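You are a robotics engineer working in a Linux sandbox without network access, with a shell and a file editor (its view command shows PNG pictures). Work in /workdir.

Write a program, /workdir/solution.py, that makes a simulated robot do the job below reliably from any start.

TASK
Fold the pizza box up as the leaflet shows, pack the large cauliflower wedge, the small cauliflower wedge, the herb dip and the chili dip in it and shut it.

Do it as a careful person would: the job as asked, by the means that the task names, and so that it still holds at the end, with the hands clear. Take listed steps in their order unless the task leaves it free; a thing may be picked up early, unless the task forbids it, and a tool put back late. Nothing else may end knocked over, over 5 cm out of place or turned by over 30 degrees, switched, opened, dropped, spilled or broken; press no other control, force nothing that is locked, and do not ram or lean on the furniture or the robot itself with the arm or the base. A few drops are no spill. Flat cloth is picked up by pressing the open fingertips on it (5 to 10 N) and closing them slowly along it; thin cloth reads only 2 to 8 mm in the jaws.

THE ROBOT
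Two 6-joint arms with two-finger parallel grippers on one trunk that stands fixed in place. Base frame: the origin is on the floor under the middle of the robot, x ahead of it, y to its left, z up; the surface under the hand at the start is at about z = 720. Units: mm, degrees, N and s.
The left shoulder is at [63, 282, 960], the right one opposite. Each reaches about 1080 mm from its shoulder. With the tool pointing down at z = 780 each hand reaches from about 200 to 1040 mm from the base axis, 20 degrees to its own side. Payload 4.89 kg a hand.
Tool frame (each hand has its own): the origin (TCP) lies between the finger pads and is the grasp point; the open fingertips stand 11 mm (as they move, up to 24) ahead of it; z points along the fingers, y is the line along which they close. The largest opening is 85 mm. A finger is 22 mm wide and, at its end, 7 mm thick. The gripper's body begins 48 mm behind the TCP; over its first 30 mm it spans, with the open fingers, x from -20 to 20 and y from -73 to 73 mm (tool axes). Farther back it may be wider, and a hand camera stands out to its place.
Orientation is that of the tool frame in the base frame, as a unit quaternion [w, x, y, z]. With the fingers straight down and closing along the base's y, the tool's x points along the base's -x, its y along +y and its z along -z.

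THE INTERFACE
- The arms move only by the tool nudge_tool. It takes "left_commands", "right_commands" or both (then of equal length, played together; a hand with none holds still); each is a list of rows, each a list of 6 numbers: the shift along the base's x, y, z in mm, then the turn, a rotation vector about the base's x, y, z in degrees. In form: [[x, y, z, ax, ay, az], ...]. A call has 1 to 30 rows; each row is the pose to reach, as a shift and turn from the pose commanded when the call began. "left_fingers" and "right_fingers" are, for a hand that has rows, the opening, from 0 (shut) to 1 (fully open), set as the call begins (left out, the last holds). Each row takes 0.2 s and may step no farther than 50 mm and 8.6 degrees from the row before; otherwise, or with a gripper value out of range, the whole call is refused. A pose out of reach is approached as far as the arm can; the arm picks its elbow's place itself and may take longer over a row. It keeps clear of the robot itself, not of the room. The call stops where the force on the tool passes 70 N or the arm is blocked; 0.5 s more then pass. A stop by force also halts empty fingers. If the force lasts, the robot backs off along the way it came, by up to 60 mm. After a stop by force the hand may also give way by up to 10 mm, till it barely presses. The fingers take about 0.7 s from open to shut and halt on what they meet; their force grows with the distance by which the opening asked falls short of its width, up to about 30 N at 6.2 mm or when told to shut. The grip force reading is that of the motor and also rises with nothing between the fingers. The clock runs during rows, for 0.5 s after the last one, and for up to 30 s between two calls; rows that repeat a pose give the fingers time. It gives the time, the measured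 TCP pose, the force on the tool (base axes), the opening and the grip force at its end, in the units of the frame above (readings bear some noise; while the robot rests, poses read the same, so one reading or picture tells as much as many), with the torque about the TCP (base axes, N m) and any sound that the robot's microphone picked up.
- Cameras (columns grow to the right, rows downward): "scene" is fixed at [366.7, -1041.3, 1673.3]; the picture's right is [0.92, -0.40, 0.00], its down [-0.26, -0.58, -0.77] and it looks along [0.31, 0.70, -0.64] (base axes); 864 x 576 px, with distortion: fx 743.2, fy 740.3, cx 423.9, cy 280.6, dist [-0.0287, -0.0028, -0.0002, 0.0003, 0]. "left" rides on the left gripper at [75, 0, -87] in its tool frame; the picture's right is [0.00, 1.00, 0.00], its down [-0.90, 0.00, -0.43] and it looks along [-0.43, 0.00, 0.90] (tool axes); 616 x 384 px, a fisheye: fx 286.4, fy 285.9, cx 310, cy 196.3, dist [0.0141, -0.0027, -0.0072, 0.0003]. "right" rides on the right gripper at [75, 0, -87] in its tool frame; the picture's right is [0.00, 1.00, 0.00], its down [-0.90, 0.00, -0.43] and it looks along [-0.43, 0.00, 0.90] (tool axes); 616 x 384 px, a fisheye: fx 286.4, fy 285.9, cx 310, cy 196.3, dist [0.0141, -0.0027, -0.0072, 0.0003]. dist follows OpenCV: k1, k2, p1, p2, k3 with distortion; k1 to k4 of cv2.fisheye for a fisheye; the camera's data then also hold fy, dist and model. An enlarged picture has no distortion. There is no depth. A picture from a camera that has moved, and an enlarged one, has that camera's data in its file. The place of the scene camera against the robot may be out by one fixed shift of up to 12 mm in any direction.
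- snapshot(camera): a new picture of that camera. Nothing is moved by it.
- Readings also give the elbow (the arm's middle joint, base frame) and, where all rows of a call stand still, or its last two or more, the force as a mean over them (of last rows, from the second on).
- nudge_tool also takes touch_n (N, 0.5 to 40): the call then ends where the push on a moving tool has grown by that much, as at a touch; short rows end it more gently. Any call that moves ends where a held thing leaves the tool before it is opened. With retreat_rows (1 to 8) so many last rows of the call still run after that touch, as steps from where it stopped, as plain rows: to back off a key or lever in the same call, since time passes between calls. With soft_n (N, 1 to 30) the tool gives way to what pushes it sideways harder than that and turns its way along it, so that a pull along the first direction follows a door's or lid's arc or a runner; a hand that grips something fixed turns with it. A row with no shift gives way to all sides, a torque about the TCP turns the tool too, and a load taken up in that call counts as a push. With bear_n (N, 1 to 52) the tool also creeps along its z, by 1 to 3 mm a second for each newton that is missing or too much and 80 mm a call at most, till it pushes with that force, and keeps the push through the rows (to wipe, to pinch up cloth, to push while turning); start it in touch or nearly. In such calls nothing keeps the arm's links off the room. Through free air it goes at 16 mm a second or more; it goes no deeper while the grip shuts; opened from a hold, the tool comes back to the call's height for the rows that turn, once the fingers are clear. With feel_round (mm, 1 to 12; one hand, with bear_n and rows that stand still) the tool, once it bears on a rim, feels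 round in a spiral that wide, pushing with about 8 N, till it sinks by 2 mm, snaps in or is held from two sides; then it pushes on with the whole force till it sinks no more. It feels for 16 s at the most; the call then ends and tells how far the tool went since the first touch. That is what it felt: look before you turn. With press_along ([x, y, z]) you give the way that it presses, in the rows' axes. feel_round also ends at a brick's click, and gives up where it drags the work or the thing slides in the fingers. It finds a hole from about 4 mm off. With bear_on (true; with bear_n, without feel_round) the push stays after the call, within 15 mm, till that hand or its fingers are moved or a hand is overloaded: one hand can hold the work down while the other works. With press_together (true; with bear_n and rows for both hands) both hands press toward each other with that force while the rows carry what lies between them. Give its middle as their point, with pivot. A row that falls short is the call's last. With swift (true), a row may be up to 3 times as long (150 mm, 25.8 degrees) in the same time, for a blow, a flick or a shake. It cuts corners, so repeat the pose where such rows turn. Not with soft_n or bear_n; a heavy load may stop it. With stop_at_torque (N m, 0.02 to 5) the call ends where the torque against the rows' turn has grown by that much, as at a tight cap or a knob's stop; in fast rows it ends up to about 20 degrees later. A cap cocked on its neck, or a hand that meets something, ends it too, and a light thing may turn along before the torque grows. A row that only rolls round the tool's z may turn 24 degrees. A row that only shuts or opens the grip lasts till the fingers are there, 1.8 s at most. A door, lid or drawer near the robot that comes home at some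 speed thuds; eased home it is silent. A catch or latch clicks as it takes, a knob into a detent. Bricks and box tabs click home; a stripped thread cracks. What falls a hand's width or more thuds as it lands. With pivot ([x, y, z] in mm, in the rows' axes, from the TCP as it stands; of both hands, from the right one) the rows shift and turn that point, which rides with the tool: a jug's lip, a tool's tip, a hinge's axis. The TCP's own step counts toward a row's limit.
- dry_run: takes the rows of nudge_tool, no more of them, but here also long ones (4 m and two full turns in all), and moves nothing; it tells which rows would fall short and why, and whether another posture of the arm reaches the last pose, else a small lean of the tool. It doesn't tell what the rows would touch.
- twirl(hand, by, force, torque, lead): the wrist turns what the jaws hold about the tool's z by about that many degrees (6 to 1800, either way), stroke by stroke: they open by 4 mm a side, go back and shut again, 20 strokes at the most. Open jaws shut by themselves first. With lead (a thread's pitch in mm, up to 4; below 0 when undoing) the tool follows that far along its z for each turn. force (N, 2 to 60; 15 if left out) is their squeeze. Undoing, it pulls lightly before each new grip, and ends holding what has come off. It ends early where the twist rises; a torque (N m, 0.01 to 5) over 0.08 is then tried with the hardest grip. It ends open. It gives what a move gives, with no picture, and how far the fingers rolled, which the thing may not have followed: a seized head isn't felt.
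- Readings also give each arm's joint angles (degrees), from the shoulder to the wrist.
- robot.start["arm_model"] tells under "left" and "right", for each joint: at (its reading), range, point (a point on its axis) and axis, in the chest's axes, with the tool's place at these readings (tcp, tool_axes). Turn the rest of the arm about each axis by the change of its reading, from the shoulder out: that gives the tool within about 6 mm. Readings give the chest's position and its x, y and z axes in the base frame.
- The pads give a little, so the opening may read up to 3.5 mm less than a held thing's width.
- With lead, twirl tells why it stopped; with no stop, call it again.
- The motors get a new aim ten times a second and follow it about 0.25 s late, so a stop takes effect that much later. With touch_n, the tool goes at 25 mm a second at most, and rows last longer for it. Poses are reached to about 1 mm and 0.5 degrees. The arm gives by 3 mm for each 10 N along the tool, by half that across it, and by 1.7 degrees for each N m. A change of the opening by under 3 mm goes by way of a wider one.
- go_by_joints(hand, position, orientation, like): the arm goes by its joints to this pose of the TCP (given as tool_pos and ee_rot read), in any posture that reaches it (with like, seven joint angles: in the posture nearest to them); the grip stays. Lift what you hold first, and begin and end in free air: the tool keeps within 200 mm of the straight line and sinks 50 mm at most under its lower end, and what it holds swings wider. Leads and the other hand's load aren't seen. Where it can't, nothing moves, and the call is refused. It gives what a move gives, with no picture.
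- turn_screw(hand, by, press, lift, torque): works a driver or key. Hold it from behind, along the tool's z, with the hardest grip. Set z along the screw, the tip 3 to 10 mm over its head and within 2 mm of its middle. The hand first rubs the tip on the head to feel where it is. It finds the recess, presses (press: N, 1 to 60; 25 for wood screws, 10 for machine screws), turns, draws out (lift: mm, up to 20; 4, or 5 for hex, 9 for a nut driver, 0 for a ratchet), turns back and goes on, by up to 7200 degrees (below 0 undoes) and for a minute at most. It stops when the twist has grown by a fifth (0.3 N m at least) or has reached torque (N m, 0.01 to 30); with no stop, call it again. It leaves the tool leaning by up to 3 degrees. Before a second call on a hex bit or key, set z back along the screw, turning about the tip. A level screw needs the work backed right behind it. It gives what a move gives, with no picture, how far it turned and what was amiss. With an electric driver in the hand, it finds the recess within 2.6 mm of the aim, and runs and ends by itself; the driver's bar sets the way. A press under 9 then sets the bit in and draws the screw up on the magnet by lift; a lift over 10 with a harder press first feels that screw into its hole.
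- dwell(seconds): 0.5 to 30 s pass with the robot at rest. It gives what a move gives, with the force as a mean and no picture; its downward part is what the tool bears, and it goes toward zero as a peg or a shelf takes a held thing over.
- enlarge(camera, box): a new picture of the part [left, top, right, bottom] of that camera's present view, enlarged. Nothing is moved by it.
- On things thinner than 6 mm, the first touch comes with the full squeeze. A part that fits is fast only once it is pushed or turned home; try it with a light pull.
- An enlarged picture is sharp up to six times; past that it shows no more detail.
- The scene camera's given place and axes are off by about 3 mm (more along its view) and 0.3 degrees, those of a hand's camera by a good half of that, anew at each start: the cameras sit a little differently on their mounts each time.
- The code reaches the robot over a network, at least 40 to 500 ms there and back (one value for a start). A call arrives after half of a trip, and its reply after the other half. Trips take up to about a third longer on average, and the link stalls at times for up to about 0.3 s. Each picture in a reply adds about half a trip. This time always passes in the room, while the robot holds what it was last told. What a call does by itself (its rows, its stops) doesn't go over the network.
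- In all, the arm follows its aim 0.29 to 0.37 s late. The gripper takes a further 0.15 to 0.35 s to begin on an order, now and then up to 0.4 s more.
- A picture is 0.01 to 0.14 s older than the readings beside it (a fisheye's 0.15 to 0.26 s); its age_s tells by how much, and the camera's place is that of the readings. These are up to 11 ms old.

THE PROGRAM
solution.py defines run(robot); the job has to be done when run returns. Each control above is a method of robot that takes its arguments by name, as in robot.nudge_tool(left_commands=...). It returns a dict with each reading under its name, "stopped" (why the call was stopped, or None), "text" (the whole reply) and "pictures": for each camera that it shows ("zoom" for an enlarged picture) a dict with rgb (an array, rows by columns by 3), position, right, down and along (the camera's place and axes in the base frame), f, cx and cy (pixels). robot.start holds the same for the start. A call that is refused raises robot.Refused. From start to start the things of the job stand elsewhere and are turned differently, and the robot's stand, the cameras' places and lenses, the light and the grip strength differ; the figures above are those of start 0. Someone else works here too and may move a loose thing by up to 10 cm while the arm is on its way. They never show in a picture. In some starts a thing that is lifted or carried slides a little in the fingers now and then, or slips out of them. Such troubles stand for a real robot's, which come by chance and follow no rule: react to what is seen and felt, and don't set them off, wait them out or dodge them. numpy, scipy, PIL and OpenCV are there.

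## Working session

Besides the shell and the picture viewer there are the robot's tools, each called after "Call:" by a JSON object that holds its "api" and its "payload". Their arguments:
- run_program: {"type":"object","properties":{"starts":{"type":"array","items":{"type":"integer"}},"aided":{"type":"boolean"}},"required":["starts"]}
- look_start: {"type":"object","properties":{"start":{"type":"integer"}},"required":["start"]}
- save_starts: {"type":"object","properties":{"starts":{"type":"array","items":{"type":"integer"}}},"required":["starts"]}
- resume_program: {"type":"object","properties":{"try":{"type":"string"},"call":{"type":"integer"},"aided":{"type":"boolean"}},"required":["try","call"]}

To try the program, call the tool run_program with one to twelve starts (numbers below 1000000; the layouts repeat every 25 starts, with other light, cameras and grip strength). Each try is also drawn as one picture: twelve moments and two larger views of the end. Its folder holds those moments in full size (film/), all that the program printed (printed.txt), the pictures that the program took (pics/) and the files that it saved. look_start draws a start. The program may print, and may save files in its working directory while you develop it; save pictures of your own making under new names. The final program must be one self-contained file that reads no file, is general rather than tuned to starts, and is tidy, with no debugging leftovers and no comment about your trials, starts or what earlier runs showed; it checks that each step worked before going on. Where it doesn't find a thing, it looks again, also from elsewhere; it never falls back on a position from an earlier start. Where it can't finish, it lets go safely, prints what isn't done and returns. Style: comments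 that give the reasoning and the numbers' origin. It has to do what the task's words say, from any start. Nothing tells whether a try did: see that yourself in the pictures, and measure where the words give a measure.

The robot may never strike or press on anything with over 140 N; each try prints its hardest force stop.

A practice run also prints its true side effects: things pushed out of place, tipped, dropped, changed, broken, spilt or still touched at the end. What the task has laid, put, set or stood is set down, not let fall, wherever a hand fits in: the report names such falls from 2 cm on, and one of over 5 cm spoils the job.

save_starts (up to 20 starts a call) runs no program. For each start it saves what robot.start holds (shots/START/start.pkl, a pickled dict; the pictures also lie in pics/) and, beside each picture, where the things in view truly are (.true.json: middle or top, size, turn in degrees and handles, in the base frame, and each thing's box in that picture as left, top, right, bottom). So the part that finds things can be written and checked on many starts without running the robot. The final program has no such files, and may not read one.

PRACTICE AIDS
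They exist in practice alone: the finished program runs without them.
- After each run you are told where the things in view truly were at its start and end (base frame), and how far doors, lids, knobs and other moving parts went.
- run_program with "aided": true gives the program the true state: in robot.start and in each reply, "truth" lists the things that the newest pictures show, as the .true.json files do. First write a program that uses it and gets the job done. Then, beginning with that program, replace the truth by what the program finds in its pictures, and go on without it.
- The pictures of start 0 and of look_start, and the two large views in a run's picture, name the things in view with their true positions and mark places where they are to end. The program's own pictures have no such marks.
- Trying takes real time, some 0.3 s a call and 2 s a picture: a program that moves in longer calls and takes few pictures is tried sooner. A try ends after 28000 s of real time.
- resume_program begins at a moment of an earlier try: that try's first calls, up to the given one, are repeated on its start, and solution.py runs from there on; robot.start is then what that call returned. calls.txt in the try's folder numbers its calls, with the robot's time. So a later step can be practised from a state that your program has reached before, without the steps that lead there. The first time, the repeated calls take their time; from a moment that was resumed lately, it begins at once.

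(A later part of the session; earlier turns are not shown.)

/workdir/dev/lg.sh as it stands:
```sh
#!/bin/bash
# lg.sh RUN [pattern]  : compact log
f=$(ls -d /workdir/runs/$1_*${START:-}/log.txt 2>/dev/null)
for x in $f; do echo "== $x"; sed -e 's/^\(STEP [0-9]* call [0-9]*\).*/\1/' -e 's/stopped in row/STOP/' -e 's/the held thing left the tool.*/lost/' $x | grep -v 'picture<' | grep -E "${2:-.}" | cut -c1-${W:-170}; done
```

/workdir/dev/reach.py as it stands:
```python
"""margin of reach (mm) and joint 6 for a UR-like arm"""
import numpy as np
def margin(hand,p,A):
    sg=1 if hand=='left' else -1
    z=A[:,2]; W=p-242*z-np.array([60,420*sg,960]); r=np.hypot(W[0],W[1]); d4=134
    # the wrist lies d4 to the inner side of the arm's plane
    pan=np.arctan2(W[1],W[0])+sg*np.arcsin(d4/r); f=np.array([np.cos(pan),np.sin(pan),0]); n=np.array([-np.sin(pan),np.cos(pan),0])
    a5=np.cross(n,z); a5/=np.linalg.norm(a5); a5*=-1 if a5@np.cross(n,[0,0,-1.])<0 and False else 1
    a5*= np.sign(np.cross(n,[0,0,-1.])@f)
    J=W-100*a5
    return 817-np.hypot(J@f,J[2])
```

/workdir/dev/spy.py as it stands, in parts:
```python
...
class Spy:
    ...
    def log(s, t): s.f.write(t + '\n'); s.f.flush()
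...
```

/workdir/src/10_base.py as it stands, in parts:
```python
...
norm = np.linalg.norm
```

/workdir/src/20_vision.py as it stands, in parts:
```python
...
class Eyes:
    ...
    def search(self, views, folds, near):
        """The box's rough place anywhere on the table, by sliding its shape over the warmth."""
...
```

Call:
{"api": "run_program", "payload": {"starts": [7,8,25,26,27,28,29,30], "aided": true}}

```text
start 7: the program ran to its end; ended at 746 s after 327 calls; force stops 0; side effects: none; picture: runs/053_start7/film.png
truly, at the start (base frame, mm): pizza box middle [800.0, -81.0, 721.0], turned 164.0 degrees; large cauliflower wedge middle [888.0, 281.0, 734.0], turned -76.0 degrees; pizza box inside top [799.0, -83.0, 723.0], turned 164.0 degrees; small cauliflower wedge middle [974.0, 300.0, 734.0], turned 104.0 degrees; herb dip middle [786.0, 297.0, 734.0], turned -76.0 degrees; chili dip middle [805.0, 217.0, 734.0], turned -76.0 degrees; door lever middle [539.0, 622.0, 1021.0], turned to -0.0 degrees (shut 0.0, open 40.0); pizza box back wall middle [764.0, -211.0, 721.0], turned to -0.0 degrees (shut 90.0, open 0.0); pizza box right back ear middle [640.0, -175.0, 721.0], turned to 0.0 degrees (shut 90.0, open 0.0); pizza box lid middle [729.0, -335.0, 721.0], turned to 0.0 degrees (shut 90.0, open 0.0); pizza box right lid wing middle [613.0, -307.0, 721.0], turned to 0.0 degrees (shut 90.0, open 0.0); pizza box right side middle [675.0, -47.0, 721.0], turned to 0.0 degrees (shut 90.0, open 0.0); pizza box left back ear middle [888.0, -244.0, 721.0], turned to 0.0 degrees (shut 90.0, open 0.0); pizza box left lid wing middle [843.0, -371.0, 721.0], turned to 0.0 degrees (shut 90.0, open 0.0); pizza box lid flap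 middle [696.0, -455.0, 721.0], turned to 0.0 degrees (shut 90.0, open 0.0); door middle [250.0, 622.0, 999.0], turned to 0.0 degrees (shut 0.0, open 100.0)
truly, at the end (base frame, mm): pizza box wall top middle [732.0, -10.0, 776.0], turned to 93.5 degrees (shut 90.0, open 0.0); pizza box lid flap middle [732.0, -18.0, 752.0], turned to 87.1 degrees (shut 90.0, open 0.0); pizza box front wall middle [732.0, -6.0, 749.0], turned to 89.5 degrees (shut 90.0, open 0.0); pizza box inner wall middle [732.0, -13.0, 749.0], turned to 85.7 degrees (shut 90.0, open 0.0); pizza box back wall middle [727.0, -221.0, 749.0], turned to 87.7 degrees (shut 90.0, open 0.0); pizza box lid middle [730.0, -120.0, 776.0], turned to 92.7 degrees (shut 90.0, open 0.0); pizza box left side middle [831.0, -115.0, 749.0], turned to 89.6 degrees (shut 90.0, open 0.0); pizza box right lid wing middle [634.0, -114.0, 754.0], turned to 94.0 degrees (shut 90.0, open 0.0); pizza box right side middle [628.0, -111.0, 749.0], turned to 89.6 degrees (shut 90.0, open 0.0); small sheet pan middle [883.0, 279.0, 725.0], turned -76.0 degrees
truly, parts that move: door lever turns from 0 (shut) to 40 (open) degrees: -0 at the start, -0 to -0 on the way, -0 at the end; pizza box back wall turns from 90 (shut) to 0 (open) degrees: -0 at the start, -1.3 to 90.5 on the way, 87.7 at the end; pizza box right back ear turns from 90 (shut) to 0 (open) degrees: 0 at the start, -27.5 to 143.3 on the way, 89.5 at the end; pizza box lid turns from 90 (shut) to 0 (open) degrees: 0 at the start, -0.2 to 92.7 on the way, 92.7 at the end; pizza box right lid wing turns from 90 (shut) to 0 (open) degrees: 0 at the start, 0 to 159.8 on the way, 94 at the end; pizza box right side turns from 90 (shut) to 0 (open) degrees: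 0 at the start, 0 to 146.2 on the way, 89.6 at the end; pizza box left back ear turns from 90 (shut) to 0 (open) degrees: 0 at the start, -30 to 144.6 on the way, 89.5 at the end; pizza box left lid wing turns from 90 (shut) to 0 (open) degrees: 0 at the start, 0 to 158.8 on the way, 93.5 at the end
ok

start 8: the program ran to its end; ended at 780 s after 326 calls; force stops 0; side effects: none; picture: runs/053_start8/film.png
truly, at the start (base frame, mm): pizza box middle [807.0, 50.0, 721.0], turned 164.0 degrees; large cauliflower wedge middle [875.0, 363.0, 734.0], turned 87.0 degrees; pizza box inside top [807.0, 48.0, 723.0], turned 164.0 degrees; small cauliflower wedge middle [787.0, 369.0, 734.0], turned -93.0 degrees; herb dip middle [968.0, 319.0, 734.0], turned 87.0 degrees; chili dip middle [972.0, 400.0, 734.0], turned 87.0 degrees; pizza box right lid wing middle [620.0, -174.0, 721.0], turned to 0.0 degrees (shut 90.0, open 0.0); pizza box right back ear middle [647.0, -42.0, 721.0], turned to 0.0 degrees (shut 90.0, open 0.0); pizza box right front ear middle [720.0, 213.0, 721.0], turned to -0.0 degrees (shut 90.0, open 0.0); door lever middle [539.0, 722.0, 1021.0], turned to -0.0 degrees (shut 0.0, open 40.0); pizza box lid middle [735.0, -203.0, 721.0], turned to 0.0 degrees (shut 90.0, open 0.0); pizza box back wall middle [771.0, -79.0, 721.0], turned to -0.0 degrees (shut 90.0, open 0.0); pizza box right side middle [683.0, 85.0, 721.0], turned to 0.0 degrees (shut 90.0, open 0.0); pizza box lid flap middle [701.0, -323.0, 721.0], turned to 0.0 degrees (shut 90.0, open 0.0); small sheet pan middle [880.0, 364.0, 725.0], turned 87.0 degrees; pizza box inner wall middle [861.0, 238.0, 721.0], turned to -0.0 degrees (shut 90.0, open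 0.0)
truly, at the end (base frame, mm): pizza box wall top middle [731.0, 36.0, 776.0], turned to 93.6 degrees (shut 90.0, open 0.0); pizza box lid flap middle [731.0, 28.0, 753.0], turned to 87.3 degrees (shut 90.0, open 0.0); pizza box front wall middle [731.0, 40.0, 749.0], turned to 89.5 degrees (shut 90.0, open 0.0); pizza box inner wall middle [731.0, 33.0, 749.0], turned to 85.7 degrees (shut 90.0, open 0.0); pizza box back wall middle [726.0, -175.0, 749.0], turned to 87.7 degrees (shut 90.0, open 0.0); pizza box lid middle [728.0, -74.0, 776.0], turned to 92.5 degrees (shut 90.0, open 0.0); pizza box right back ear middle [654.0, -169.0, 749.0], turned to 89.5 degrees (shut 90.0, open 0.0); pizza box left side middle [830.0, -69.0, 749.0], turned to 89.6 degrees (shut 90.0, open 0.0); pizza box right lid wing middle [632.0, -68.0, 754.0], turned to 92.9 degrees (shut 90.0, open 0.0); pizza box right side middle [627.0, -65.0, 749.0], turned to 89.6 degrees (shut 90.0, open 0.0); small sheet pan middle [880.0, 364.0, 725.0], turned 87.0 degrees; pizza box leaflet middle [1155.0, -61.0, 853.0], turned -95.0 degrees
truly, parts that move: pizza box right lid wing turns from 90 (shut) to 0 (open) degrees: 0 at the start, 0 to 157.5 on the way, 92.9 at the end; pizza box right back ear turns from 90 (shut) to 0 (open) degrees: 0 at the start, -27.9 to 147.4 on the way, 89.5 at the end; pizza box right front ear turns from 90 (shut) to 0 (open) degrees: -0 at the start, -27.9 to 148.7 on the way, 89.6 at the end; door lever turns from 0 (shut) to 40 (open) degrees: -0 at the start, -0 to -0 on the way, -0 at the end; pizza box lid turns from 90 (shut) to 0 (open) degrees: 0 at the start, -0.2 to 92.5 on the way, 92.5 at the end; pizza box back wall turns from 90 (shut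) to 0 (open) degrees: -0 at the start, -2.2 to 90.5 on the way, 87.7 at the end; pizza box right side turns from 90 (shut) to 0 (open) degrees: 0 at the start, 0 to 146.7 on the way, 89.6 at the end; pizza box lid flap turns from 90 (shut) to 0 (open) degrees: 0 at the start, 0 to 108.3 on the way, 87.3 at the end
ok

start 25: the program ran to its end; ended at 836 s after 346 calls; force stops 0; side effects: none; picture: runs/053_start25/film.png
truly, at the start (base frame, mm): pizza box middle [728.0, -59.0, 721.0], turned 179.0 degrees; large cauliflower wedge middle [940.0, 280.0, 734.0], turned -74.0 degrees; pizza box inside top [728.0, -61.0, 723.0], turned 179.0 degrees; small cauliflower wedge middle [1025.0, 302.0, 734.0], turned 106.0 degrees; herb dip middle [837.0, 293.0, 734.0], turned -74.0 degrees; chili dip middle [859.0, 214.0, 734.0], turned -74.0 degrees; door lever middle [439.0, 622.0, 1021.0], turned to -0.0 degrees (shut 0.0, open 40.0); pizza box right front ear middle [600.0, 75.0, 721.0], turned to -0.0 degrees (shut 90.0, open 0.0); pizza box right back ear middle [597.0, -191.0, 721.0], turned to 0.0 degrees (shut 90.0, open 0.0); pizza box right side middle [599.0, -58.0, 721.0], turned to 0.0 degrees (shut 90.0, open 0.0); pizza box inner wall middle [729.0, 136.0, 721.0], turned to 0.0 degrees (shut 90.0, open 0.0); pizza box wall top middle [729.0, 106.0, 721.0], turned to -0.0 degrees (shut 90.0, open 0.0); pizza box front wall middle [729.0, 75.0, 721.0], turned to -0.0 degrees (shut 90.0, open 0.0); pizza box back wall middle [726.0, -193.0, 721.0], turned to -0.0 degrees (shut 90.0, open 0.0); pizza box right lid wing middle [606.0, -325.0, 721.0], turned to 0.0 degrees (shut 90.0, open 0.0); pizza box lid middle [725.0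, -322.0, 721.0], turned to 0.0 degrees (shut 90.0, open 0.0)
truly, at the end (base frame, mm): pizza box inside top [657.0, -89.0, 723.0], turned 180.0 degrees; pizza box wall top middle [657.0, 16.0, 776.0], turned to 94.2 degrees (shut 90.0, open 0.0); pizza box lid flap middle [657.0, 8.0, 751.0], turned to 86.9 degrees (shut 90.0, open 0.0); pizza box front wall middle [657.0, 19.0, 749.0], turned to 89.5 degrees (shut 90.0, open 0.0); pizza box inner wall middle [657.0, 12.0, 749.0], turned to 85.1 degrees (shut 90.0, open 0.0); pizza box back wall middle [656.0, -195.0, 749.0], turned to 87.8 degrees (shut 90.0, open 0.0); pizza box lid middle [657.0, -95.0, 775.0], turned to 92.9 degrees (shut 90.0, open 0.0); pizza box left side middle [758.0, -88.0, 749.0], turned to 89.7 degrees (shut 90.0, open 0.0); pizza box right lid wing middle [561.0, -91.0, 753.0], turned to 94.0 degrees (shut 90.0, open 0.0); pizza box right side middle [555.0, -87.0, 749.0], turned to 89.7 degrees (shut 90.0, open 0.0); pizza box leaflet middle [1021.0, -322.0, 853.0], turned -93.0 degrees; small sheet pan middle [936.0, 278.0, 725.0], turned -74.0 degrees
truly, parts that move: door lever turns from 0 (shut) to 40 (open) degrees: -0 at the start, -0 to -0 on the way, -0 at the end; pizza box right front ear turns from 90 (shut) to 0 (open) degrees: -0 at the start, -28 to 147 on the way, 89.6 at the end; pizza box right back ear turns from 90 (shut) to 0 (open) degrees: 0 at the start, -28 to 147.1 on the way, 89.5 at the end; pizza box right side turns from 90 (shut) to 0 (open) degrees: 0 at the start, 0 to 147 on the way, 89.7 at the end; pizza box inner wall turns from 90 (shut) to 0 (open) degrees: 0 at the start, 0 to 109.1 on the way, 85.1 at the end; pizza box wall top turns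 from 90 (shut) to 0 (open) degrees: -0 at the start, -0 to 97.5 on the way, 94.2 at the end; pizza box front wall turns from 90 (shut) to 0 (open) degrees: -0 at the start, -0.1 to 90.5 on the way, 89.5 at the end; pizza box back wall turns from 90 (shut) to 0 (open) degrees: -0 at the start, -0.8 to 90.5 on the way, 87.8 at the end
ok

start 26: the program ran to its end; ended at 722 s after 334 calls; force stops 0; side effects: none; picture: runs/053_start26/film.png
truly, at the start (base frame, mm): pizza box middle [736.0, -64.0, 721.0], turned 175.0 degrees; large cauliflower wedge middle [775.0, 293.0, 734.0], turned -76.0 degrees; pizza box inside top [736.0, -66.0, 723.0], turned 175.0 degrees; small cauliflower wedge middle [861.0, 312.0, 734.0], turned 104.0 degrees; herb dip middle [673.0, 309.0, 734.0], turned -76.0 degrees; chili dip middle [693.0, 229.0, 734.0], turned -76.0 degrees; door lever middle [489.0, 622.0, 1021.0], turned to -0.0 degrees (shut 0.0, open 40.0); pizza box right back ear middle [596.0, -184.0, 721.0], turned to 0.0 degrees (shut 90.0, open 0.0); pizza box right side middle [608.0, -52.0, 721.0], turned to -0.0 degrees (shut 90.0, open 0.0); pizza box right lid wing middle [594.0, -319.0, 721.0], turned to 0.0 degrees (shut 90.0, open 0.0); pizza box back wall middle [724.0, -198.0, 721.0], turned to -0.0 degrees (shut 90.0, open 0.0); small sheet pan middle [770.0, 291.0, 725.0], turned -76.0 degrees; pizza box right front ear middle [620.0, 80.0, 721.0], turned to -0.0 degrees (shut 90.0, open 0.0); door middle [200.0, 622.0, 999.0], turned to 0.0 degrees (shut 0.0, open 100.0); pizza box lid middle [712.0, -326.0, 721.0], turned to 0.0 degrees (shut 90.0, open 0.0); pizza box front wall middle [749.0, 70.0, 721.0], turned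 to -0.0 degrees (shut 90.0, open 0.0)
truly, at the end (base frame, mm): pizza box wall top middle [711.0, 9.0, 776.0], turned to 94.4 degrees (shut 90.0, open 0.0); pizza box lid flap middle [711.0, 0.0, 752.0], turned to 87.1 degrees (shut 90.0, open 0.0); pizza box front wall middle [711.0, 12.0, 749.0], turned to 89.5 degrees (shut 90.0, open 0.0); pizza box inner wall middle [711.0, 5.0, 749.0], turned to 84.9 degrees (shut 90.0, open 0.0); pizza box back wall middle [708.0, -203.0, 749.0], turned to 87.7 degrees (shut 90.0, open 0.0); pizza box lid middle [709.0, -102.0, 776.0], turned to 92.7 degrees (shut 90.0, open 0.0); pizza box left lid wing middle [805.0, -100.0, 754.0], turned to 94.1 degrees (shut 90.0, open 0.0); pizza box left side middle [811.0, -96.0, 749.0], turned to 89.7 degrees (shut 90.0, open 0.0); pizza box right lid wing middle [614.0, -97.0, 754.0], turned to 93.8 degrees (shut 90.0, open 0.0); pizza box right side middle [608.0, -94.0, 749.0], turned to 89.7 degrees (shut 90.0, open 0.0); small sheet pan middle [770.0, 291.0, 725.0], turned -76.0 degrees; pizza box leaflet middle [1075.0, -126.0, 853.0], turned -95.0 degrees
truly, parts that move: door lever turns from 0 (shut) to 40 (open) degrees: -0 at the start, -0 to -0 on the way, -0 at the end; pizza box right back ear turns from 90 (shut) to 0 (open) degrees: 0 at the start, -27.9 to 147.7 on the way, 89.5 at the end; pizza box right side turns from 90 (shut) to 0 (open) degrees: -0 at the start, -0 to 146.7 on the way, 89.7 at the end; pizza box right lid wing turns from 90 (shut) to 0 (open) degrees: 0 at the start, 0 to 159.5 on the way, 93.8 at the end; pizza box back wall turns from 90 (shut) to 0 (open) degrees: -0 at the start, -1.1 to 90.5 on the way, 87.7 at the end; pizza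 box right front ear turns from 90 (shut) to 0 (open) degrees: -0 at the start, -27.9 to 148 on the way, 89.6 at the end; door turns from 0 (shut) to 100 (open) degrees: 0 at the start, 0 to 0 on the way, 0 at the end; pizza box lid turns from 90 (shut) to 0 (open) degrees: 0 at the start, -0.2 to 92.7 on the way, 92.7 at the end
ok

start 27: the program ran to its end; ended at 836 s after 359 calls; force stops 0; side effects: none; picture: runs/053_start27/film.png
truly, at the start (base frame, mm): pizza box middle [724.0, -69.0, 721.0], turned -180.0 degrees; large cauliflower wedge middle [861.0, 253.0, 734.0], turned 82.0 degrees; pizza box inside top [724.0, -70.0, 723.0], turned -180.0 degrees; small cauliflower wedge middle [774.0, 267.0, 734.0], turned -98.0 degrees; herb dip middle [949.0, 201.0, 734.0], turned 82.0 degrees; chili dip middle [961.0, 282.0, 734.0], turned 82.0 degrees; pizza box right back ear middle [596.0, -202.0, 721.0], turned to 0.0 degrees (shut 90.0, open 0.0); pizza box right side middle [595.0, -70.0, 721.0], turned to 0.0 degrees (shut 90.0, open 0.0); pizza box right lid wing middle [607.0, -336.0, 721.0], turned to 0.0 degrees (shut 90.0, open 0.0); pizza box back wall middle [725.0, -203.0, 721.0], turned to -0.0 degrees (shut 90.0, open 0.0); pizza box inner wall middle [723.0, 127.0, 721.0], turned to 0.0 degrees (shut 90.0, open 0.0); pizza box right front ear middle [594.0, 63.0, 721.0], turned to -0.0 degrees (shut 90.0, open 0.0); pizza box lid middle [726.0, -332.0, 721.0], turned to 0.0 degrees (shut 90.0, open 0.0); pizza box wall top middle [723.0, 97.0, 721.0], turned to -0.0 degrees (shut 90.0, open 0.0); pizza box front wall middle [723.0, 66.0, 721.0], turned to -0.0 degrees (shut 90.0, open 0.0); small sheet pan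 middle [866.0, 254.0, 725.0], turned 82.0 degrees
truly, at the end (base frame, mm): pizza box wall top middle [656.0, 1.0, 776.0], turned to 94.4 degrees (shut 90.0, open 0.0); pizza box lid flap middle [656.0, -7.0, 753.0], turned to 87.3 degrees (shut 90.0, open 0.0); pizza box front wall middle [656.0, 4.0, 749.0], turned to 89.5 degrees (shut 90.0, open 0.0); pizza box inner wall middle [656.0, -3.0, 749.0], turned to 84.9 degrees (shut 90.0, open 0.0); pizza box back wall middle [654.0, -210.0, 749.0], turned to 87.7 degrees (shut 90.0, open 0.0); pizza box lid middle [655.0, -110.0, 776.0], turned to 92.4 degrees (shut 90.0, open 0.0); pizza box left lid wing middle [751.0, -107.0, 754.0], turned to 93.9 degrees (shut 90.0, open 0.0); pizza box left side middle [757.0, -104.0, 749.0], turned to 89.7 degrees (shut 90.0, open 0.0); pizza box right lid wing middle [560.0, -105.0, 754.0], turned to 94.3 degrees (shut 90.0, open 0.0); pizza box right side middle [554.0, -102.0, 749.0], turned to 89.7 degrees (shut 90.0, open 0.0); small sheet pan middle [866.0, 254.0, 725.0], turned 82.0 degrees; pizza box leaflet middle [1080.0, -145.0, 853.0], turned -83.0 degrees
truly, parts that move: pizza box right back ear turns from 90 (shut) to 0 (open) degrees: 0 at the start, -27.9 to 148.3 on the way, 89.5 at the end; pizza box right side turns from 90 (shut) to 0 (open) degrees: 0 at the start, 0 to 146.9 on the way, 89.7 at the end; pizza box right lid wing turns from 90 (shut) to 0 (open) degrees: 0 at the start, 0 to 160 on the way, 94.3 at the end; pizza box back wall turns from 90 (shut) to 0 (open) degrees: -0 at the start, -0.8 to 90.5 on the way, 87.7 at the end; pizza box inner wall turns from 90 (shut) to 0 (open) degrees: 0 at the start, 0 to 109.3 on the way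, 84.9 at the end; pizza box right front ear turns from 90 (shut) to 0 (open) degrees: -0 at the start, -27.9 to 147.5 on the way, 89.6 at the end; pizza box lid turns from 90 (shut) to 0 (open) degrees: 0 at the start, -0.2 to 92.4 on the way, 92.4 at the end; pizza box wall top turns from 90 (shut) to 0 (open) degrees: -0 at the start, -0 to 97.9 on the way, 94.4 at the end
ok

start 28: the program ran to its end; ended at 702 s after 327 calls; force stops 0; side effects: none; picture: runs/053_start28/film.png
truly, at the start (base frame, mm): pizza box middle [728.0, -89.0, 721.0], turned 177.0 degrees; large cauliflower wedge middle [822.0, 236.0, 734.0], turned -94.0 degrees; pizza box inside top [728.0, -91.0, 723.0], turned 177.0 degrees; small cauliflower wedge middle [910.0, 229.0, 734.0], turned 86.0 degrees; herb dip middle [730.0, 283.0, 734.0], turned -94.0 degrees; chili dip middle [725.0, 201.0, 734.0], turned -94.0 degrees; pizza box right side middle [599.0, -83.0, 721.0], turned to -0.0 degrees (shut 90.0, open 0.0); pizza box back wall middle [722.0, -223.0, 721.0], turned to -0.0 degrees (shut 90.0, open 0.0); pizza box right back ear middle [593.0, -215.0, 721.0], turned to 0.0 degrees (shut 90.0, open 0.0); pizza box left side middle [857.0, -95.0, 721.0], turned to 0.0 degrees (shut 90.0, open 0.0); pizza box left back ear middle [851.0, -228.0, 721.0], turned to 0.0 degrees (shut 90.0, open 0.0); door lever middle [489.0, 622.0, 1021.0], turned to -0.0 degrees (shut 0.0, open 40.0); pizza box front wall middle [735.0, 45.0, 721.0], turned to -0.0 degrees (shut 90.0, open 0.0); pizza box right front ear middle [606.0, 49.0, 721.0], turned to -0.0 degrees (shut 90.0, open 0.0); pizza box lid middle [716.0, -352.0, 721.0], turned to 0.0 degrees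 (shut 90.0, open 0.0); pizza box right lid wing middle [597.0, -350.0, 721.0], turned to 0.0 degrees (shut 90.0, open 0.0)
truly, at the end (base frame, mm): pizza box inside top [706.0, -116.0, 723.0], turned 179.0 degrees; pizza box wall top middle [708.0, -11.0, 776.0], turned to 94.4 degrees (shut 90.0, open 0.0); pizza box lid flap middle [708.0, -20.0, 751.0], turned to 87.0 degrees (shut 90.0, open 0.0); pizza box front wall middle [708.0, -8.0, 749.0], turned to 89.5 degrees (shut 90.0, open 0.0); pizza box inner wall middle [708.0, -15.0, 749.0], turned to 84.8 degrees (shut 90.0, open 0.0); pizza box back wall middle [704.0, -222.0, 749.0], turned to 87.7 degrees (shut 90.0, open 0.0); pizza box lid middle [706.0, -122.0, 775.0], turned to 92.8 degrees (shut 90.0, open 0.0); pizza box left lid wing middle [802.0, -120.0, 754.0], turned to 94.2 degrees (shut 90.0, open 0.0); pizza box left side middle [808.0, -117.0, 749.0], turned to 89.7 degrees (shut 90.0, open 0.0); pizza box right lid wing middle [610.0, -116.0, 754.0], turned to 93.0 degrees (shut 90.0, open 0.0); pizza box right side middle [605.0, -113.0, 749.0], turned to 89.7 degrees (shut 90.0, open 0.0); small sheet pan middle [817.0, 236.0, 725.0], turned -94.0 degrees; pizza box leaflet middle [1159.0, -93.0, 853.0], turned -94.0 degrees
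truly, parts that move: pizza box right side turns from 90 (shut) to 0 (open) degrees: -0 at the start, -0 to 147.8 on the way, 89.7 at the end; pizza box back wall turns from 90 (shut) to 0 (open) degrees: -0 at the start, -1.9 to 90.5 on the way, 87.7 at the end; pizza box right back ear turns from 90 (shut) to 0 (open) degrees: 0 at the start, -31.6 to 147.6 on the way, 89.5 at the end; pizza box left side turns from 90 (shut) to 0 (open) degrees: 0 at the start, 0 to 146.9 on the way, 89.7 at the end; pizza box left back ear turns from 90 (shut) to 0 (open) degrees: 0 at the start, -27.9 to 147.2 on the way, 89.5 at the end; door lever turns from 0 (shut) to 40 (open) degrees: -0 at the start, -0 to -0 on the way, -0 at the end; pizza box front wall turns from 90 (shut) to 0 (open) degrees: -0 at the start, -0 to 90.6 on the way, 89.5 at the end; pizza box right front ear turns from 90 (shut) to 0 (open) degrees: -0 at the start, -31.7 to 146 on the way, 89.6 at the end
ok

start 29: the program ran to its end; ended at 809 s after 348 calls; force stops 0; side effects: none; picture: runs/053_start29/film.png
truly, at the start (base frame, mm): pizza box middle [739.0, -22.0, 721.0], turned -175.0 degrees; large cauliflower wedge middle [879.0, 301.0, 734.0], turned 70.0 degrees; pizza box inside top [739.0, -24.0, 723.0], turned -175.0 degrees; small cauliflower wedge middle [797.0, 332.0, 734.0], turned -110.0 degrees; herb dip middle [955.0, 231.0, 734.0], turned 70.0 degrees; chili dip middle [983.0, 309.0, 734.0], turned 70.0 degrees; pizza box back wall middle [751.0, -156.0, 721.0], turned to -0.0 degrees (shut 90.0, open 0.0); pizza box right back ear middle [622.0, -166.0, 721.0], turned to 0.0 degrees (shut 90.0, open 0.0); pizza box right lid wing middle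 [645.0, -299.0, 721.0], turned to 0.0 degrees (shut 90.0, open 0.0); pizza box lid middle [763.0, -285.0, 721.0], turned to 0.0 degrees (shut 90.0, open 0.0); pizza box left lid wing middle [882.0, -277.0, 721.0], turned to 0.0 degrees (shut 90.0, open 0.0); pizza box left back ear middle [879.0, -143.0, 721.0], turned to 0.0 degrees (shut 90.0, open 0.0); pizza box right side middle [610.0, -34.0, 721.0], turned to 0.0 degrees (shut 90.0, open 0.0); pizza box lid flap middle [774.0, -409.0, 721.0], turned to 0.0 degrees (shut 90.0, open 0.0); pizza box inner wall middle [721.0, 172.0, 721.0], turned to 0.0 degrees (shut 90.0, open 0.0); pizza box right front ear middle [598.0, 98.0, 721.0], turned to -0.0 degrees (shut 90.0, open 0.0)
truly, at the end (base frame, mm): pizza box middle [710.0, -74.0, 721.0], turned 179.0 degrees; pizza box wall top middle [711.0, 30.0, 776.0], turned to 93.2 degrees (shut 90.0, open 0.0); pizza box lid flap middle [711.0, 21.0, 752.0], turned to 87.0 degrees (shut 90.0, open 0.0); pizza box front wall middle [711.0, 33.0, 749.0], turned to 89.5 degrees (shut 90.0, open 0.0); pizza box inner wall middle [711.0, 26.0, 749.0], turned to 86.0 degrees (shut 90.0, open 0.0); pizza box back wall middle [708.0, -182.0, 749.0], turned to 87.7 degrees (shut 90.0, open 0.0); pizza box lid middle [710.0, -81.0, 776.0], turned to 92.8 degrees (shut 90.0, open 0.0); pizza box left side middle [811.0, -75.0, 749.0], turned to 89.7 degrees (shut 90.0, open 0.0); pizza box right lid wing middle [614.0, -76.0, 754.0], turned to 93.6 degrees (shut 90.0, open 0.0); pizza box right side middle [608.0, -72.0, 749.0], turned to 89.6 degrees (shut 90.0, open 0.0); small sheet pan middle [884.0, 300.0, 725.0], turned 70.0 degrees; pizza box leaflet middle [1106.0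, -167.0, 853.0], turned -78.0 degrees
truly, parts that move: pizza box back wall turns from 90 (shut) to 0 (open) degrees: -0 at the start, -1.9 to 90.5 on the way, 87.7 at the end; pizza box right back ear turns from 90 (shut) to 0 (open) degrees: 0 at the start, -27.9 to 146.1 on the way, 89.5 at the end; pizza box right lid wing turns from 90 (shut) to 0 (open) degrees: 0 at the start, 0 to 158.5 on the way, 93.6 at the end; pizza box lid turns from 90 (shut) to 0 (open) degrees: 0 at the start, -0.2 to 92.8 on the way, 92.8 at the end; pizza box left lid wing turns from 90 (shut) to 0 (open) degrees: 0 at the start, 0 to 160.4 on the way, 94.4 at the end; pizza box left back ear turns from 90 (shut) to 0 (open) degrees: 0 at the start, -45.6 to 147.6 on the way, 89.5 at the end; pizza box right side turns from 90 (shut) to 0 (open) degrees: 0 at the start, 0 to 146.8 on the way, 89.6 at the end; pizza box lid flap turns from 90 (shut) to 0 (open) degrees: 0 at the start, 0 to 107.1 on the way, 87 at the end
ok

start 30: the program ran to its end; ended at 844 s after 355 calls; force stops 0; side effects: none; picture: runs/053_start30/film.png
truly, at the start (base frame, mm): pizza box middle [741.0, -101.0, 721.0], turned -176.0 degrees; large cauliflower wedge middle [821.0, 223.0, 734.0], turned -95.0 degrees; pizza box inside top [741.0, -103.0, 723.0], turned -176.0 degrees; small cauliflower wedge middle [909.0, 215.0, 734.0], turned 85.0 degrees; herb dip middle [730.0, 271.0, 734.0], turned -95.0 degrees; chili dip middle [723.0, 189.0, 734.0], turned -95.0 degrees; small sheet pan middle [816.0, 223.0, 725.0], turned -95.0 degrees; pizza box right back ear middle [621.0, -242.0, 721.0], turned to 0.0 degrees (shut 90.0, open 0.0); pizza box inner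 wall middle [729.0, 94.0, 721.0], turned to 0.0 degrees (shut 90.0, open 0.0); pizza box back wall middle [750.0, -235.0, 721.0], turned to -0.0 degrees (shut 90.0, open 0.0); pizza box right lid wing middle [639.0, -375.0, 721.0], turned to 0.0 degrees (shut 90.0, open 0.0); pizza box wall top middle [731.0, 64.0, 721.0], turned to -0.0 degrees (shut 90.0, open 0.0); pizza box lid middle [758.0, -364.0, 721.0], turned to 0.0 degrees (shut 90.0, open 0.0); pizza box right side middle [612.0, -109.0, 721.0], turned to 0.0 degrees (shut 90.0, open 0.0); pizza box front wall middle [733.0, 33.0, 721.0], turned to -0.0 degrees (shut 90.0, open 0.0); pizza box right front ear middle [604.0, 23.0, 721.0], turned to -0.0 degrees (shut 90.0, open 0.0)
truly, at the end (base frame, mm): pizza box wall top middle [709.0, -25.0, 776.0], turned to 93.5 degrees (shut 90.0, open 0.0); pizza box lid flap middle [709.0, -33.0, 752.0], turned to 87.2 degrees (shut 90.0, open 0.0); pizza box front wall middle [709.0, -22.0, 749.0], turned to 89.5 degrees (shut 90.0, open 0.0); pizza box inner wall middle [709.0, -29.0, 749.0], turned to 85.7 degrees (shut 90.0, open 0.0); pizza box back wall middle [706.0, -236.0, 749.0], turned to 87.7 degrees (shut 90.0, open 0.0); pizza box lid middle [707.0, -135.0, 776.0], turned to 92.6 degrees (shut 90.0, open 0.0); pizza box left lid wing middle [802.0, -133.0, 754.0], turned to 95.2 degrees (shut 90.0, open 0.0); pizza box left side middle [809.0, -130.0, 749.0], turned to 89.6 degrees (shut 90.0, open 0.0); pizza box right back ear middle [633.0, -231.0, 749.0], turned to 89.5 degrees (shut 90.0, open 0.0); pizza box right lid wing middle [612.0, -130.0, 754.0], turned to 94.3 degrees (shut 90.0, open 0.0); pizza box right side middle [606.0,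 -127.0, 749.0], turned to 89.6 degrees (shut 90.0, open 0.0); small sheet pan middle [816.0, 223.0, 725.0], turned -95.0 degrees; pizza box leaflet middle [1088.0, -280.0, 853.0], turned -100.0 degrees
truly, parts that move: pizza box right back ear turns from 90 (shut) to 0 (open) degrees: 0 at the start, -25.1 to 147.9 on the way, 89.5 at the end; pizza box inner wall turns from 90 (shut) to 0 (open) degrees: 0 at the start, 0 to 106.4 on the way, 85.7 at the end; pizza box back wall turns from 90 (shut) to 0 (open) degrees: -0 at the start, -1.5 to 90.5 on the way, 87.7 at the end; pizza box right lid wing turns from 90 (shut) to 0 (open) degrees: 0 at the start, 0 to 160 on the way, 94.3 at the end; pizza box wall top turns from 90 (shut) to 0 (open) degrees: -0 at the start, -0 to 97.1 on the way, 93.5 at the end; pizza box lid turns from 90 (shut) to 0 (open) degrees: 0 at the start, -0.2 to 92.6 on the way, 92.6 at the end; pizza box right side turns from 90 (shut) to 0 (open) degrees: 0 at the start, 0 to 145.3 on the way, 89.6 at the end; pizza box front wall turns from 90 (shut) to 0 (open) degrees: -0 at the start, -0.1 to 90.5 on the way, 89.5 at the end
ok
```

```bash
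cd /workdir; for d in runs/053_*; do echo "--- $d: $(cat $d/printed.txt | tr '\n' '|')"; done; W=140 dev/lg.sh 053 '^==|HEARD|STOP.*force|FAILED|TEXT' | grep -v 'look<' | cut -c1-150
```

```text
--- runs/053_start25: ok|
--- runs/053_start26: ok|
--- runs/053_start27: ok|
--- runs/053_start28: ok|
--- runs/053_start29: ok|
--- runs/053_start30: ok|
--- runs/053_start7: ok|
--- runs/053_start8: ok|
== /workdir/runs/053_start25/log.txt
#152 380s bear<front_lock<front R[-66.1 97.7 83.3] e[0.3 0.1 10.9] F[-5.4 -4.2 31.6] g0.1 HEARD click, click
== /workdir/runs/053_start26/log.txt
#139 331s bear<front_lock<front R[-65.1 97.5 83.4] e[0.9 0.2 -1.1] F[-3.5 -2.9 21.9] g0.0 HEARD click, click
== /workdir/runs/053_start27/log.txt
#154 376s bear<front_lock<front R[-65.3 97.4 83.4] e[1.  0.1 -1.4] F[-3.2 -2.9 22.4] g0.0 HEARD click, click
== /workdir/runs/053_start28/log.txt
#133 311s bear<front_lock<front R[-65.1 97.9 83.7] e[0.8 0.3 -1.7] F[-4.8 -2.9 23.2] g0.0 HEARD click, click
== /workdir/runs/053_start29/log.txt
#153 369s bear<front_lock<front R[-65.2 98.  83.1] e[0.4 0.6 16.1] F[-7.9 -5.6 41.4] g0.3 HEARD click, click
== /workdir/runs/053_start30/log.txt
#161 406s bear<front_lock<front R[-65.  96.5 81.8] e[0.9 -0.8 -2.3] F[-2.9 -4.7 21.4] g0.0 HEARD click, click
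== /workdir/runs/053_start7/log.txt
#135 331s bear<front_lock<front R[-66.4 97.2 83.4] e[-0.2 -0.1 -1.6] F[-3.3 -4.7 20.7] g0.0 HEARD click, click
== /workdir/runs/053_start8/log.txt
#131 338s bear<front_lock<front R[-65.3 95.7 81.6] e[0.9 -1.7 10.4] F[-3.4 -6.1 30.3] g0.2 HEARD click, click
```

```bash
cd /workdir; cat > dev/spots.py <<'E'
import sys,glob,re,numpy as np
for run in sorted(glob.glob(f'/workdir/runs/{sys.argv[1]}_*')):
    L=open(run+'/log.txt').read().split('\n'); out=[]; last=None
    for i,l in enumerate(L):
        if 'picture<recheck' in l:
            m=re.search(r'SPOT (\w+).*?\[([^\]]*)\] ([\d.]+)',L[i+2])
            if not m: out.append('NONE'); continue
            p=np.array(m[2].split(),float)
            if last and last[0]==m[1] and i-last[2]<8: out.append(f'{m[1][:1]}:{np.linalg.norm(p[:2]-last[1][:2]):.1f}({last[3]},{m[3]})')
            last=m[1],p,i,m[3]
    print(run[-11:],*out)
E
python3 dev/spots.py 053; for s in 25 27 30; do START=start$s W=400 dev/lg.sh 053 'STEP' | tr '\n' ' '; echo; done
```

```text
053_start25 l:1.0(0.89,0.88) s:0.0(0.89,0.91) h:1.0(0.85,0.77) c:2.0(0.87,0.84)
053_start26 l:0.0(0.89,0.87) s:0.0(0.88,0.88) h:1.0(0.74,0.71) c:2.2(0.80,0.77)
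053_start27 l:1.0(0.86,0.88) s:2.0(0.92,0.91) h:3.2(0.79,0.84) c:2.2(0.74,0.77)
053_start28 l:1.0(0.86,0.86) s:2.0(0.83,0.83) h:2.2(0.68,0.67) c:2.0(0.74,0.73)
053_start29 l:1.4(0.78,0.84) s:2.2(0.90,0.89) h:1.0(0.89,0.84) c:2.0(0.70,0.69)
053_start30 l:1.0(0.87,0.84) s:1.0(0.74,0.77) h:2.0(0.57,0.65) c:1.0(0.70,0.67)
/053_start7 l:1.0(0.88,0.88) s:1.0(0.87,0.89) h:2.0(0.76,0.73) c:1.4(0.82,0.83)
/053_start8 l:1.0(0.84,0.88) s:0.0(0.91,0.92) h:1.0(0.90,0.85) c:1.0(0.79,0.76)
== /workdir/runs/053_start25/log.txt STEP 0 call 0 STEP 1 call 53 STEP 2 call 84 STEP 3 call 121 STEP 4 call 160 STEP 5 call 187 STEP 6 call 228 STEP 7 call 253 STEP 8 call 271 STEP 9 call 289 STEP 10 call 307 STEP 11 call 346 
== /workdir/runs/053_start27/log.txt STEP 0 call 0 STEP 1 call 53 STEP 2 call 84 STEP 3 call 121 STEP 4 call 162 STEP 5 call 189 STEP 6 call 230 STEP 7 call 255 STEP 8 call 274 STEP 9 call 292 STEP 10 call 310 STEP 11 call 359 
== /workdir/runs/053_start30/log.txt STEP 0 call 0 STEP 1 call 53 STEP 2 call 84 STEP 3 call 121 STEP 4 call 169 STEP 5 call 196 STEP 6 call 236 STEP 7 call 261 STEP 8 call 280 STEP 9 call 298 STEP 10 call 316 STEP 11 call 355 
```

```bash
cd /workdir; START=start27 W=135 dev/lg.sh 053 | sed -n '/STEP 10/,/STEP 11/p'; START=start30 W=135 dev/lg.sh 053 | sed -n '/STEP 3/,/STEP 4/p' | grep -E 'front_over|front_lock|TRUE'
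```

```text
STEP 10 call 310
#311 725s slide<settle<hold L[0. 52.5 40.8] e[0. -0.5 4.7] F[-0.1 -0.3 10.4] g0.0 R[-0.4 -252.6  36.7] e[-0.4 1.4 -0.5] F[-0.6 -0.5 1.2
#312 726s feel<slide<settle L[0.4 52.5 41.3] e[0.4 -0.5 25.2] F[-0.1 0.2 2.8] g0.0 TOUCH
#313 728s feel<slide<settle R[ 0. -252.9  28.4] e[0.1 0.8 11.3] F[0.4 -0.4 0.4] g0.0 TOUCH
#314 730s slide<settle<hold L[0.4 52.7 40.7] e[0.4 -0.3 11.6] F[-0.3 0.2 12.5] g0.0 R[-0.1 -252.9  27.9] e[0. 0.8 6.5] F[-3.8 1.1 16.2]
#315 731s slide<settle<hold L[-10.5 51.5 40.6] e[2.9 -0.6 11.5] F[5.6 -0.3 12.1] g0.0 R[-4.9 -254.1  27.8] e[2.4 0.5 6.4] F[5.4 1.1 14.
#316 733s slide<settle<hold L[-0.7 53. 54.4] e[-0.7 -0.  5.3] F[0.4 -0.5 0.4] g0.0 R[-2.5 -252.8  41. ] e[-2.4 0.9 -0.4] F[0.1 0.8 0.5]
#317 734s rise<look<settle L[-0.9 52.9 119.2] e[-0.2 -0.1 -0.8] F[-0.4 -0.2 0.2] g0.0 R[-2.6 -252.6 119.2] e[-1.9 0.9 -0.8] F[0.1 0.3 -
#318 736s look<settle<hold L[-1. 131.8 234.4] e[-1.  1.8 -0.6] F[-0.1 -0.3 -0.2] g85.0 R[-1.8 -289.2 237.3] e[-1.8 0.8 2.3] F[1. -0.6 -
      TRUE box [654.0, -105.0, 721.0] -1 tilt 0 |  large c([614.0, -79.0, 733.0], 90.0, 0) small c([692.0, -76.0, 733.0], -88.0, 0) her
      TRUE box [654.0, -105.0, 721.0] -1 tilt 0 | 
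      SEEN  [ 654.  -105.2   -0.6] [435 438] flap=66 wing-=97 wing+=95
#321 741s hold<shut R[55.7 -159.8 234.2] e[0.7 0.2 -0.8] F[-0.1 0.5 -0.7] g85.2 
#322 744s over<hold<shut L[1.1 110.8 88.8] e[1.1 -0.6 0.3] F[-0.1 0.5 0.4] g55.3 
#323 746s feel<hold<shut L[0.9 110.4 77.6] e[0.6 -0.8 9. ] F[-0.1 0.7 0.4] g55.3 TOUCH
#324 748s bear<hold<shut L[1.7 110.7 76.8] e[1.4 -0.5 -0.8] F[-2.4 -0.4 22.1] g56.1 
#325 750s look<hold<shut R[55.3 -160.1 234.6] e[0.3 -0.1 -0.4] F[-0.3 0.3 0.7] g85.2 
      TRUE box [654.0, -105.0, 721.0] -1 tilt 0 | 
      SEEN  [ 654.2 -104.4   -0.6] [255 264] flap=53 wing-=97 wing+=95
#327 754s over<pinch_flap<raise_lid R[-1.1 -407.6  75.5] e[-1.1 0.  0.2] F[1.2 0.3 0.4] g25.6 
#328 756s pinch_flap<raise_lid<shut R[ 0.1 -389.3  44.8] e[0.1 0.7 -0.3] F[0.4 -0.3 0.8] g25.6 
#329 758s grip<pinch_flap<raise_lid R[ 0.5 -389.1  44.9] e[0.5 0.7 -0.1] F[1. 2.3 0.6] g3.4 
#330 763s carry_lid<raise_lid<shut R[-0.6 -23.4 283.7] e[-0.6 0.9 0.4] F[2.8 -1.7 -0.8] g3.4 
#331 769s wait<raise_lid<shut
#332 772s carry_lid<raise_lid<shut R[ 1.3 -342.5 166.6] e[1.3 0.3 1.7] F[1.4 1.2 0. ] g3.4 
#333 774s grip<drop_flap<raise_lid R[ 1. -342.5 167. ] e[0.7 0.2 1.6] F[0.3 0.6 0.5] g40.0 
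#334 776s drop_flap<raise_lid<shut R[-0.3 -347.2 221.4] e[-0.3 0.6 -1.3] F[0.3 -0.2 0.8] g40.0 
#335 779s look<shut R[52.9 -161.9 269.7] e[-2.1 -1.9 0.9] F[0.7 0.4 -0.7] g85.4 
      TRUE box [655.0, -107.0, 721.0] -1 tilt 0 | Ld=4.3 LF=56.9 large c([615.0, -80.0, 733.0], 90.0, 0) small c([693.0, -78.0, 733.0],
      SEEN  [ 655.6 -106.1   -0.6] [295 305] flap=53 back=17 lid=11 wing-=95 wing+=94
#337 785s swing_lid<shut R[-1.2 -360.2  43.7] e[-1.2 0.2 -1.2] F[0.4 0.2 -0.8] g0.0 
#338 789s swing_lid<shut R[ 2.2 -125.4 168.6] e[2.2 -1.  0.3] F[-0.6 0.3 1. ] g0.0 
#339 792s swing_lid<shut R[ 0.7 -130.6 125.5] e[0.7 -0.9 -1. ] F[0.3 -0.4 0.2] g85.2 
#340 794s swing_lid<shut R[-0.3 -96.5 85.7] e[-0.3 0.3 -1.6] F[1.1 -1.  1.1] g85.2 
#341 796s swing_lid<shut R[-0.1 -86.1 82.9] e[-0.1 0.1 0. ] F[-0.3 -1.1 0.4] g85.2 
#342 798s unload<tuck<shut L[-1.4 111.5 78.5] e[-0.2 -0.6 -5.2] F[0.3 0. 0.7] g58.1 STOP 5 (left hand): lost
#343 799s unload<tuck<shut L[-2.4 111.9 83.7] e[-1.2 -0.2 0. ] F[-0.5 0.3 -0.7] g55.5 
#344 801s tuck<shut L[0.2 155.4 83. ] e[0.2 1.1 -0.7] F[-0.2 -0.5 0.2] g55.5 
#345 804s tuck<shut R[-0.2 -74.7 73.1] e[-0.2 -0.1 0.1] F[0. -1.6 1.5] g85.2 
#346 806s tuck<shut L[0. 109.1 81.3] e[0.  1.8 -1.4] F[0.5 2.2 -2.8] g54.9 
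#347 808s tuck<shut R[0.3 -70.3 68.8] e[0.3 -0.4 2.8] F[-1.3 -2.4 7.8] g85.9 
#348 810s tuck<shut L[-0.5 139.5 85.3] e[-0.5 0.2 -0.4] F[0.3 -0.1 0.7] g55.4 
#349 812s over<tuck<shut L[0.9 139.9 134.9] e[1.  0.6 -0.1] F[0.9 -0.3 0.5] g55.4 
#350 814s over<tuck<shut L[0.9 78. 120.3] e[0.9 -0.5 0.7] F[0.1 0.2 -0.1] g55.4 
#351 816s tuck<shut L[0.3 79. 79.3] e[0.1 0.6 1.1] F[-0.9 0.2 1.4] g55.4 
#352 823s wait<shut
#353 825s shut R[0.7 -80.2 105.8] e[0.7 -0.3 -0.2] F[0. -0.1 -0.5] g85.0 
#354 827s shut L[-0.8 78.3 118.3] e[-1. -0.2 -0.2] F[-0.2 -0.2 -0.1] g55.4 
#355 828s rise<shut R[0.2 -79.8 119.4] e[0.  0.2 -0.6] F[0.4 1.1 0.6] g85.0 
#356 832s wait<shut
#357 836s look<shut L[55.9 129.7 234. ] e[0.9 -0.3 -1. ] F[0.5 0.7 0.4] g85.0 R[54.5 -159.5 235.5] e[-0.5 0.5 0.5] F[-0.3 0.3 -0.3] g85
      TRUE box [655.0, -103.0, 721.0] -1 tilt 0 | BW=87.7 LBE=89.5 Ld=92.4 LF=87.3 large c([615.0, -76.0, 733.0], 90.0, 0) small c([693
      TRUE box [655.0, -103.0, 721.0] -1 tilt 0 | 
      SEEN  [ 654.5 -102.6   -0.7] [442 453] lid=91
STEP 11 call 359
      TRUE box [704.0, -129.0, 721.0] 0 tilt 0 | FW=37.9 IW=11.7 LS=87.7 WT=5.1
#135 337s front_over<front L[68.1 222.2 52.7] e[0.1 -0.9 0.2] F[-0.3 -0.6 1.4] g54.0 
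#136 341s front_over<front L[67.6 113.9 74.9] e[-0.4 0.6 0.5] F[-0.8 3.5 1.5] g54.2 
#137 344s front_over<front L[68.9 88.2 52.4] e[0.9 -0.4 2. ] F[0. 0.4 4.5] g56.0 
#138 346s front_over<front L[68.8 91.5 48.9] e[0.8 -0.7 1.3] F[-0.8 -0.5 3.9] g54.6 
#139 348s grip<front_over<front L[69.3 91.7 48.1] e[1.3 -0.5 0.5] F[0.1 0.5 2.7] g43.7 
#140 349s front_over<front L[68.7 92. 45.6] e[0.7 -3.2 5.2] F[-0.4 -2.9 1.6] g42.4 STOP 2 (left hand): lost
#141 351s front_over<front L[68.5 95.4 42.9] e[0.5 0.2 2.5] F[-0.2 -1.2 2.8] g42.4 
#142 353s grip<front_over<front L[67.9 95.6 41.4] e[-0.1 0.4 1. ] F[-2.3 -2.  1.8] g31.2 
#143 354s front_over<front L[68.3 97.2 39.9] e[0.3 -1.5 3.1] F[1.4 -1.9 1.5] g34.8 STOP 1 (left hand): lost
#144 356s front_over<front L[67.9 98.1 39.1] e[-0.1 -0.6 2.3] F[0.2 -3.1 3.1] g31.3 
#145 358s grip<front_over<front L[68. 97.2 38.1] e[0. -1.5 1.3] F[-1.1 -5.7 1.2] g23.9 
#146 359s front_over<front L[68. 98.3 38.2] e[0. -4.4 1.3] F[1.2 -14.2  0.6] g23.9 
#147 362s grip<front_over<front L[67.9 100.  38.3] e[-0.1 -2.7 1.4] F[-1.2 -8.6 2. ] g20.9 
#148 364s front_over<front L[67.8 100.5 38.3] e[-0.2 -2.8 1.4] F[1.6 -10.2  1. ] g20.6 
#149 368s wait<front_over<front
#150 371s wait<front_over<front
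#151 375s wait<front_over<front
#152 379s wait<front_over<front
#153 382s wait<front_over<front
#154 386s wait<front_over<front
#155 390s wait<front_over<front
#156 394s wait<front_over<front
#157 396s unload<front_lock<front R[-2.7 -47.6 29.3] e[-0.1 -0.7 -2. ] F[-0.5 -0.3 -0.3] g55.8 STOP 7 (right hand): lost
#158 397s unload<front_lock<front R[-2.5 -47.4 31.1] e[0.1 -0.5 -0.2] F[1. -0.  0.8] g55.8 
#159 402s front_lock<front R[-65.4 96.9 93.5] e[0.7 -0.6 1.1] F[0.3 -0.3 0.1] g0.0 
#160 404s feel<front_lock<front R[-65.4 96.3 84.1] e[0.5 -1.  6.4] F[-0.1 -1.2 0.2] g0.0 TOUCH
#161 406s bear<front_lock<front R[-65.  96.5 81.8] e[0.9 -0.8 -2.3] F[-2.9 -4.7 21.4] g0.0 HEARD click, click
#162 409s grip<front_lock<front L[68. 104.8 38.4] e[0. 1.5 1.5] F[0.5 -0.4 -0.4] g30.3 
#163 411s bear<front_lock<front R[-64.4 97.2 79.9] e[1.5 -0.1 9.5] F[-4.3 -3.1 36.1] g0.0 
#164 416s wait<front_lock<front
#165 418s unload<front_lock<front R[-65.  97.6 89.2] e[0.9 0.3 1.3] F[-0.7 -0.4 -0.4] g0.0 
      TRUE box [704.0, -127.0, 722.0] -1 tilt 0 | FW=89.5 IW=85.4 LFE=89.6 LS=89.9 RFE=89.6 WT=93.8
      TRUE box [704.0, -127.0, 722.0] -1 tilt 0 | 
```

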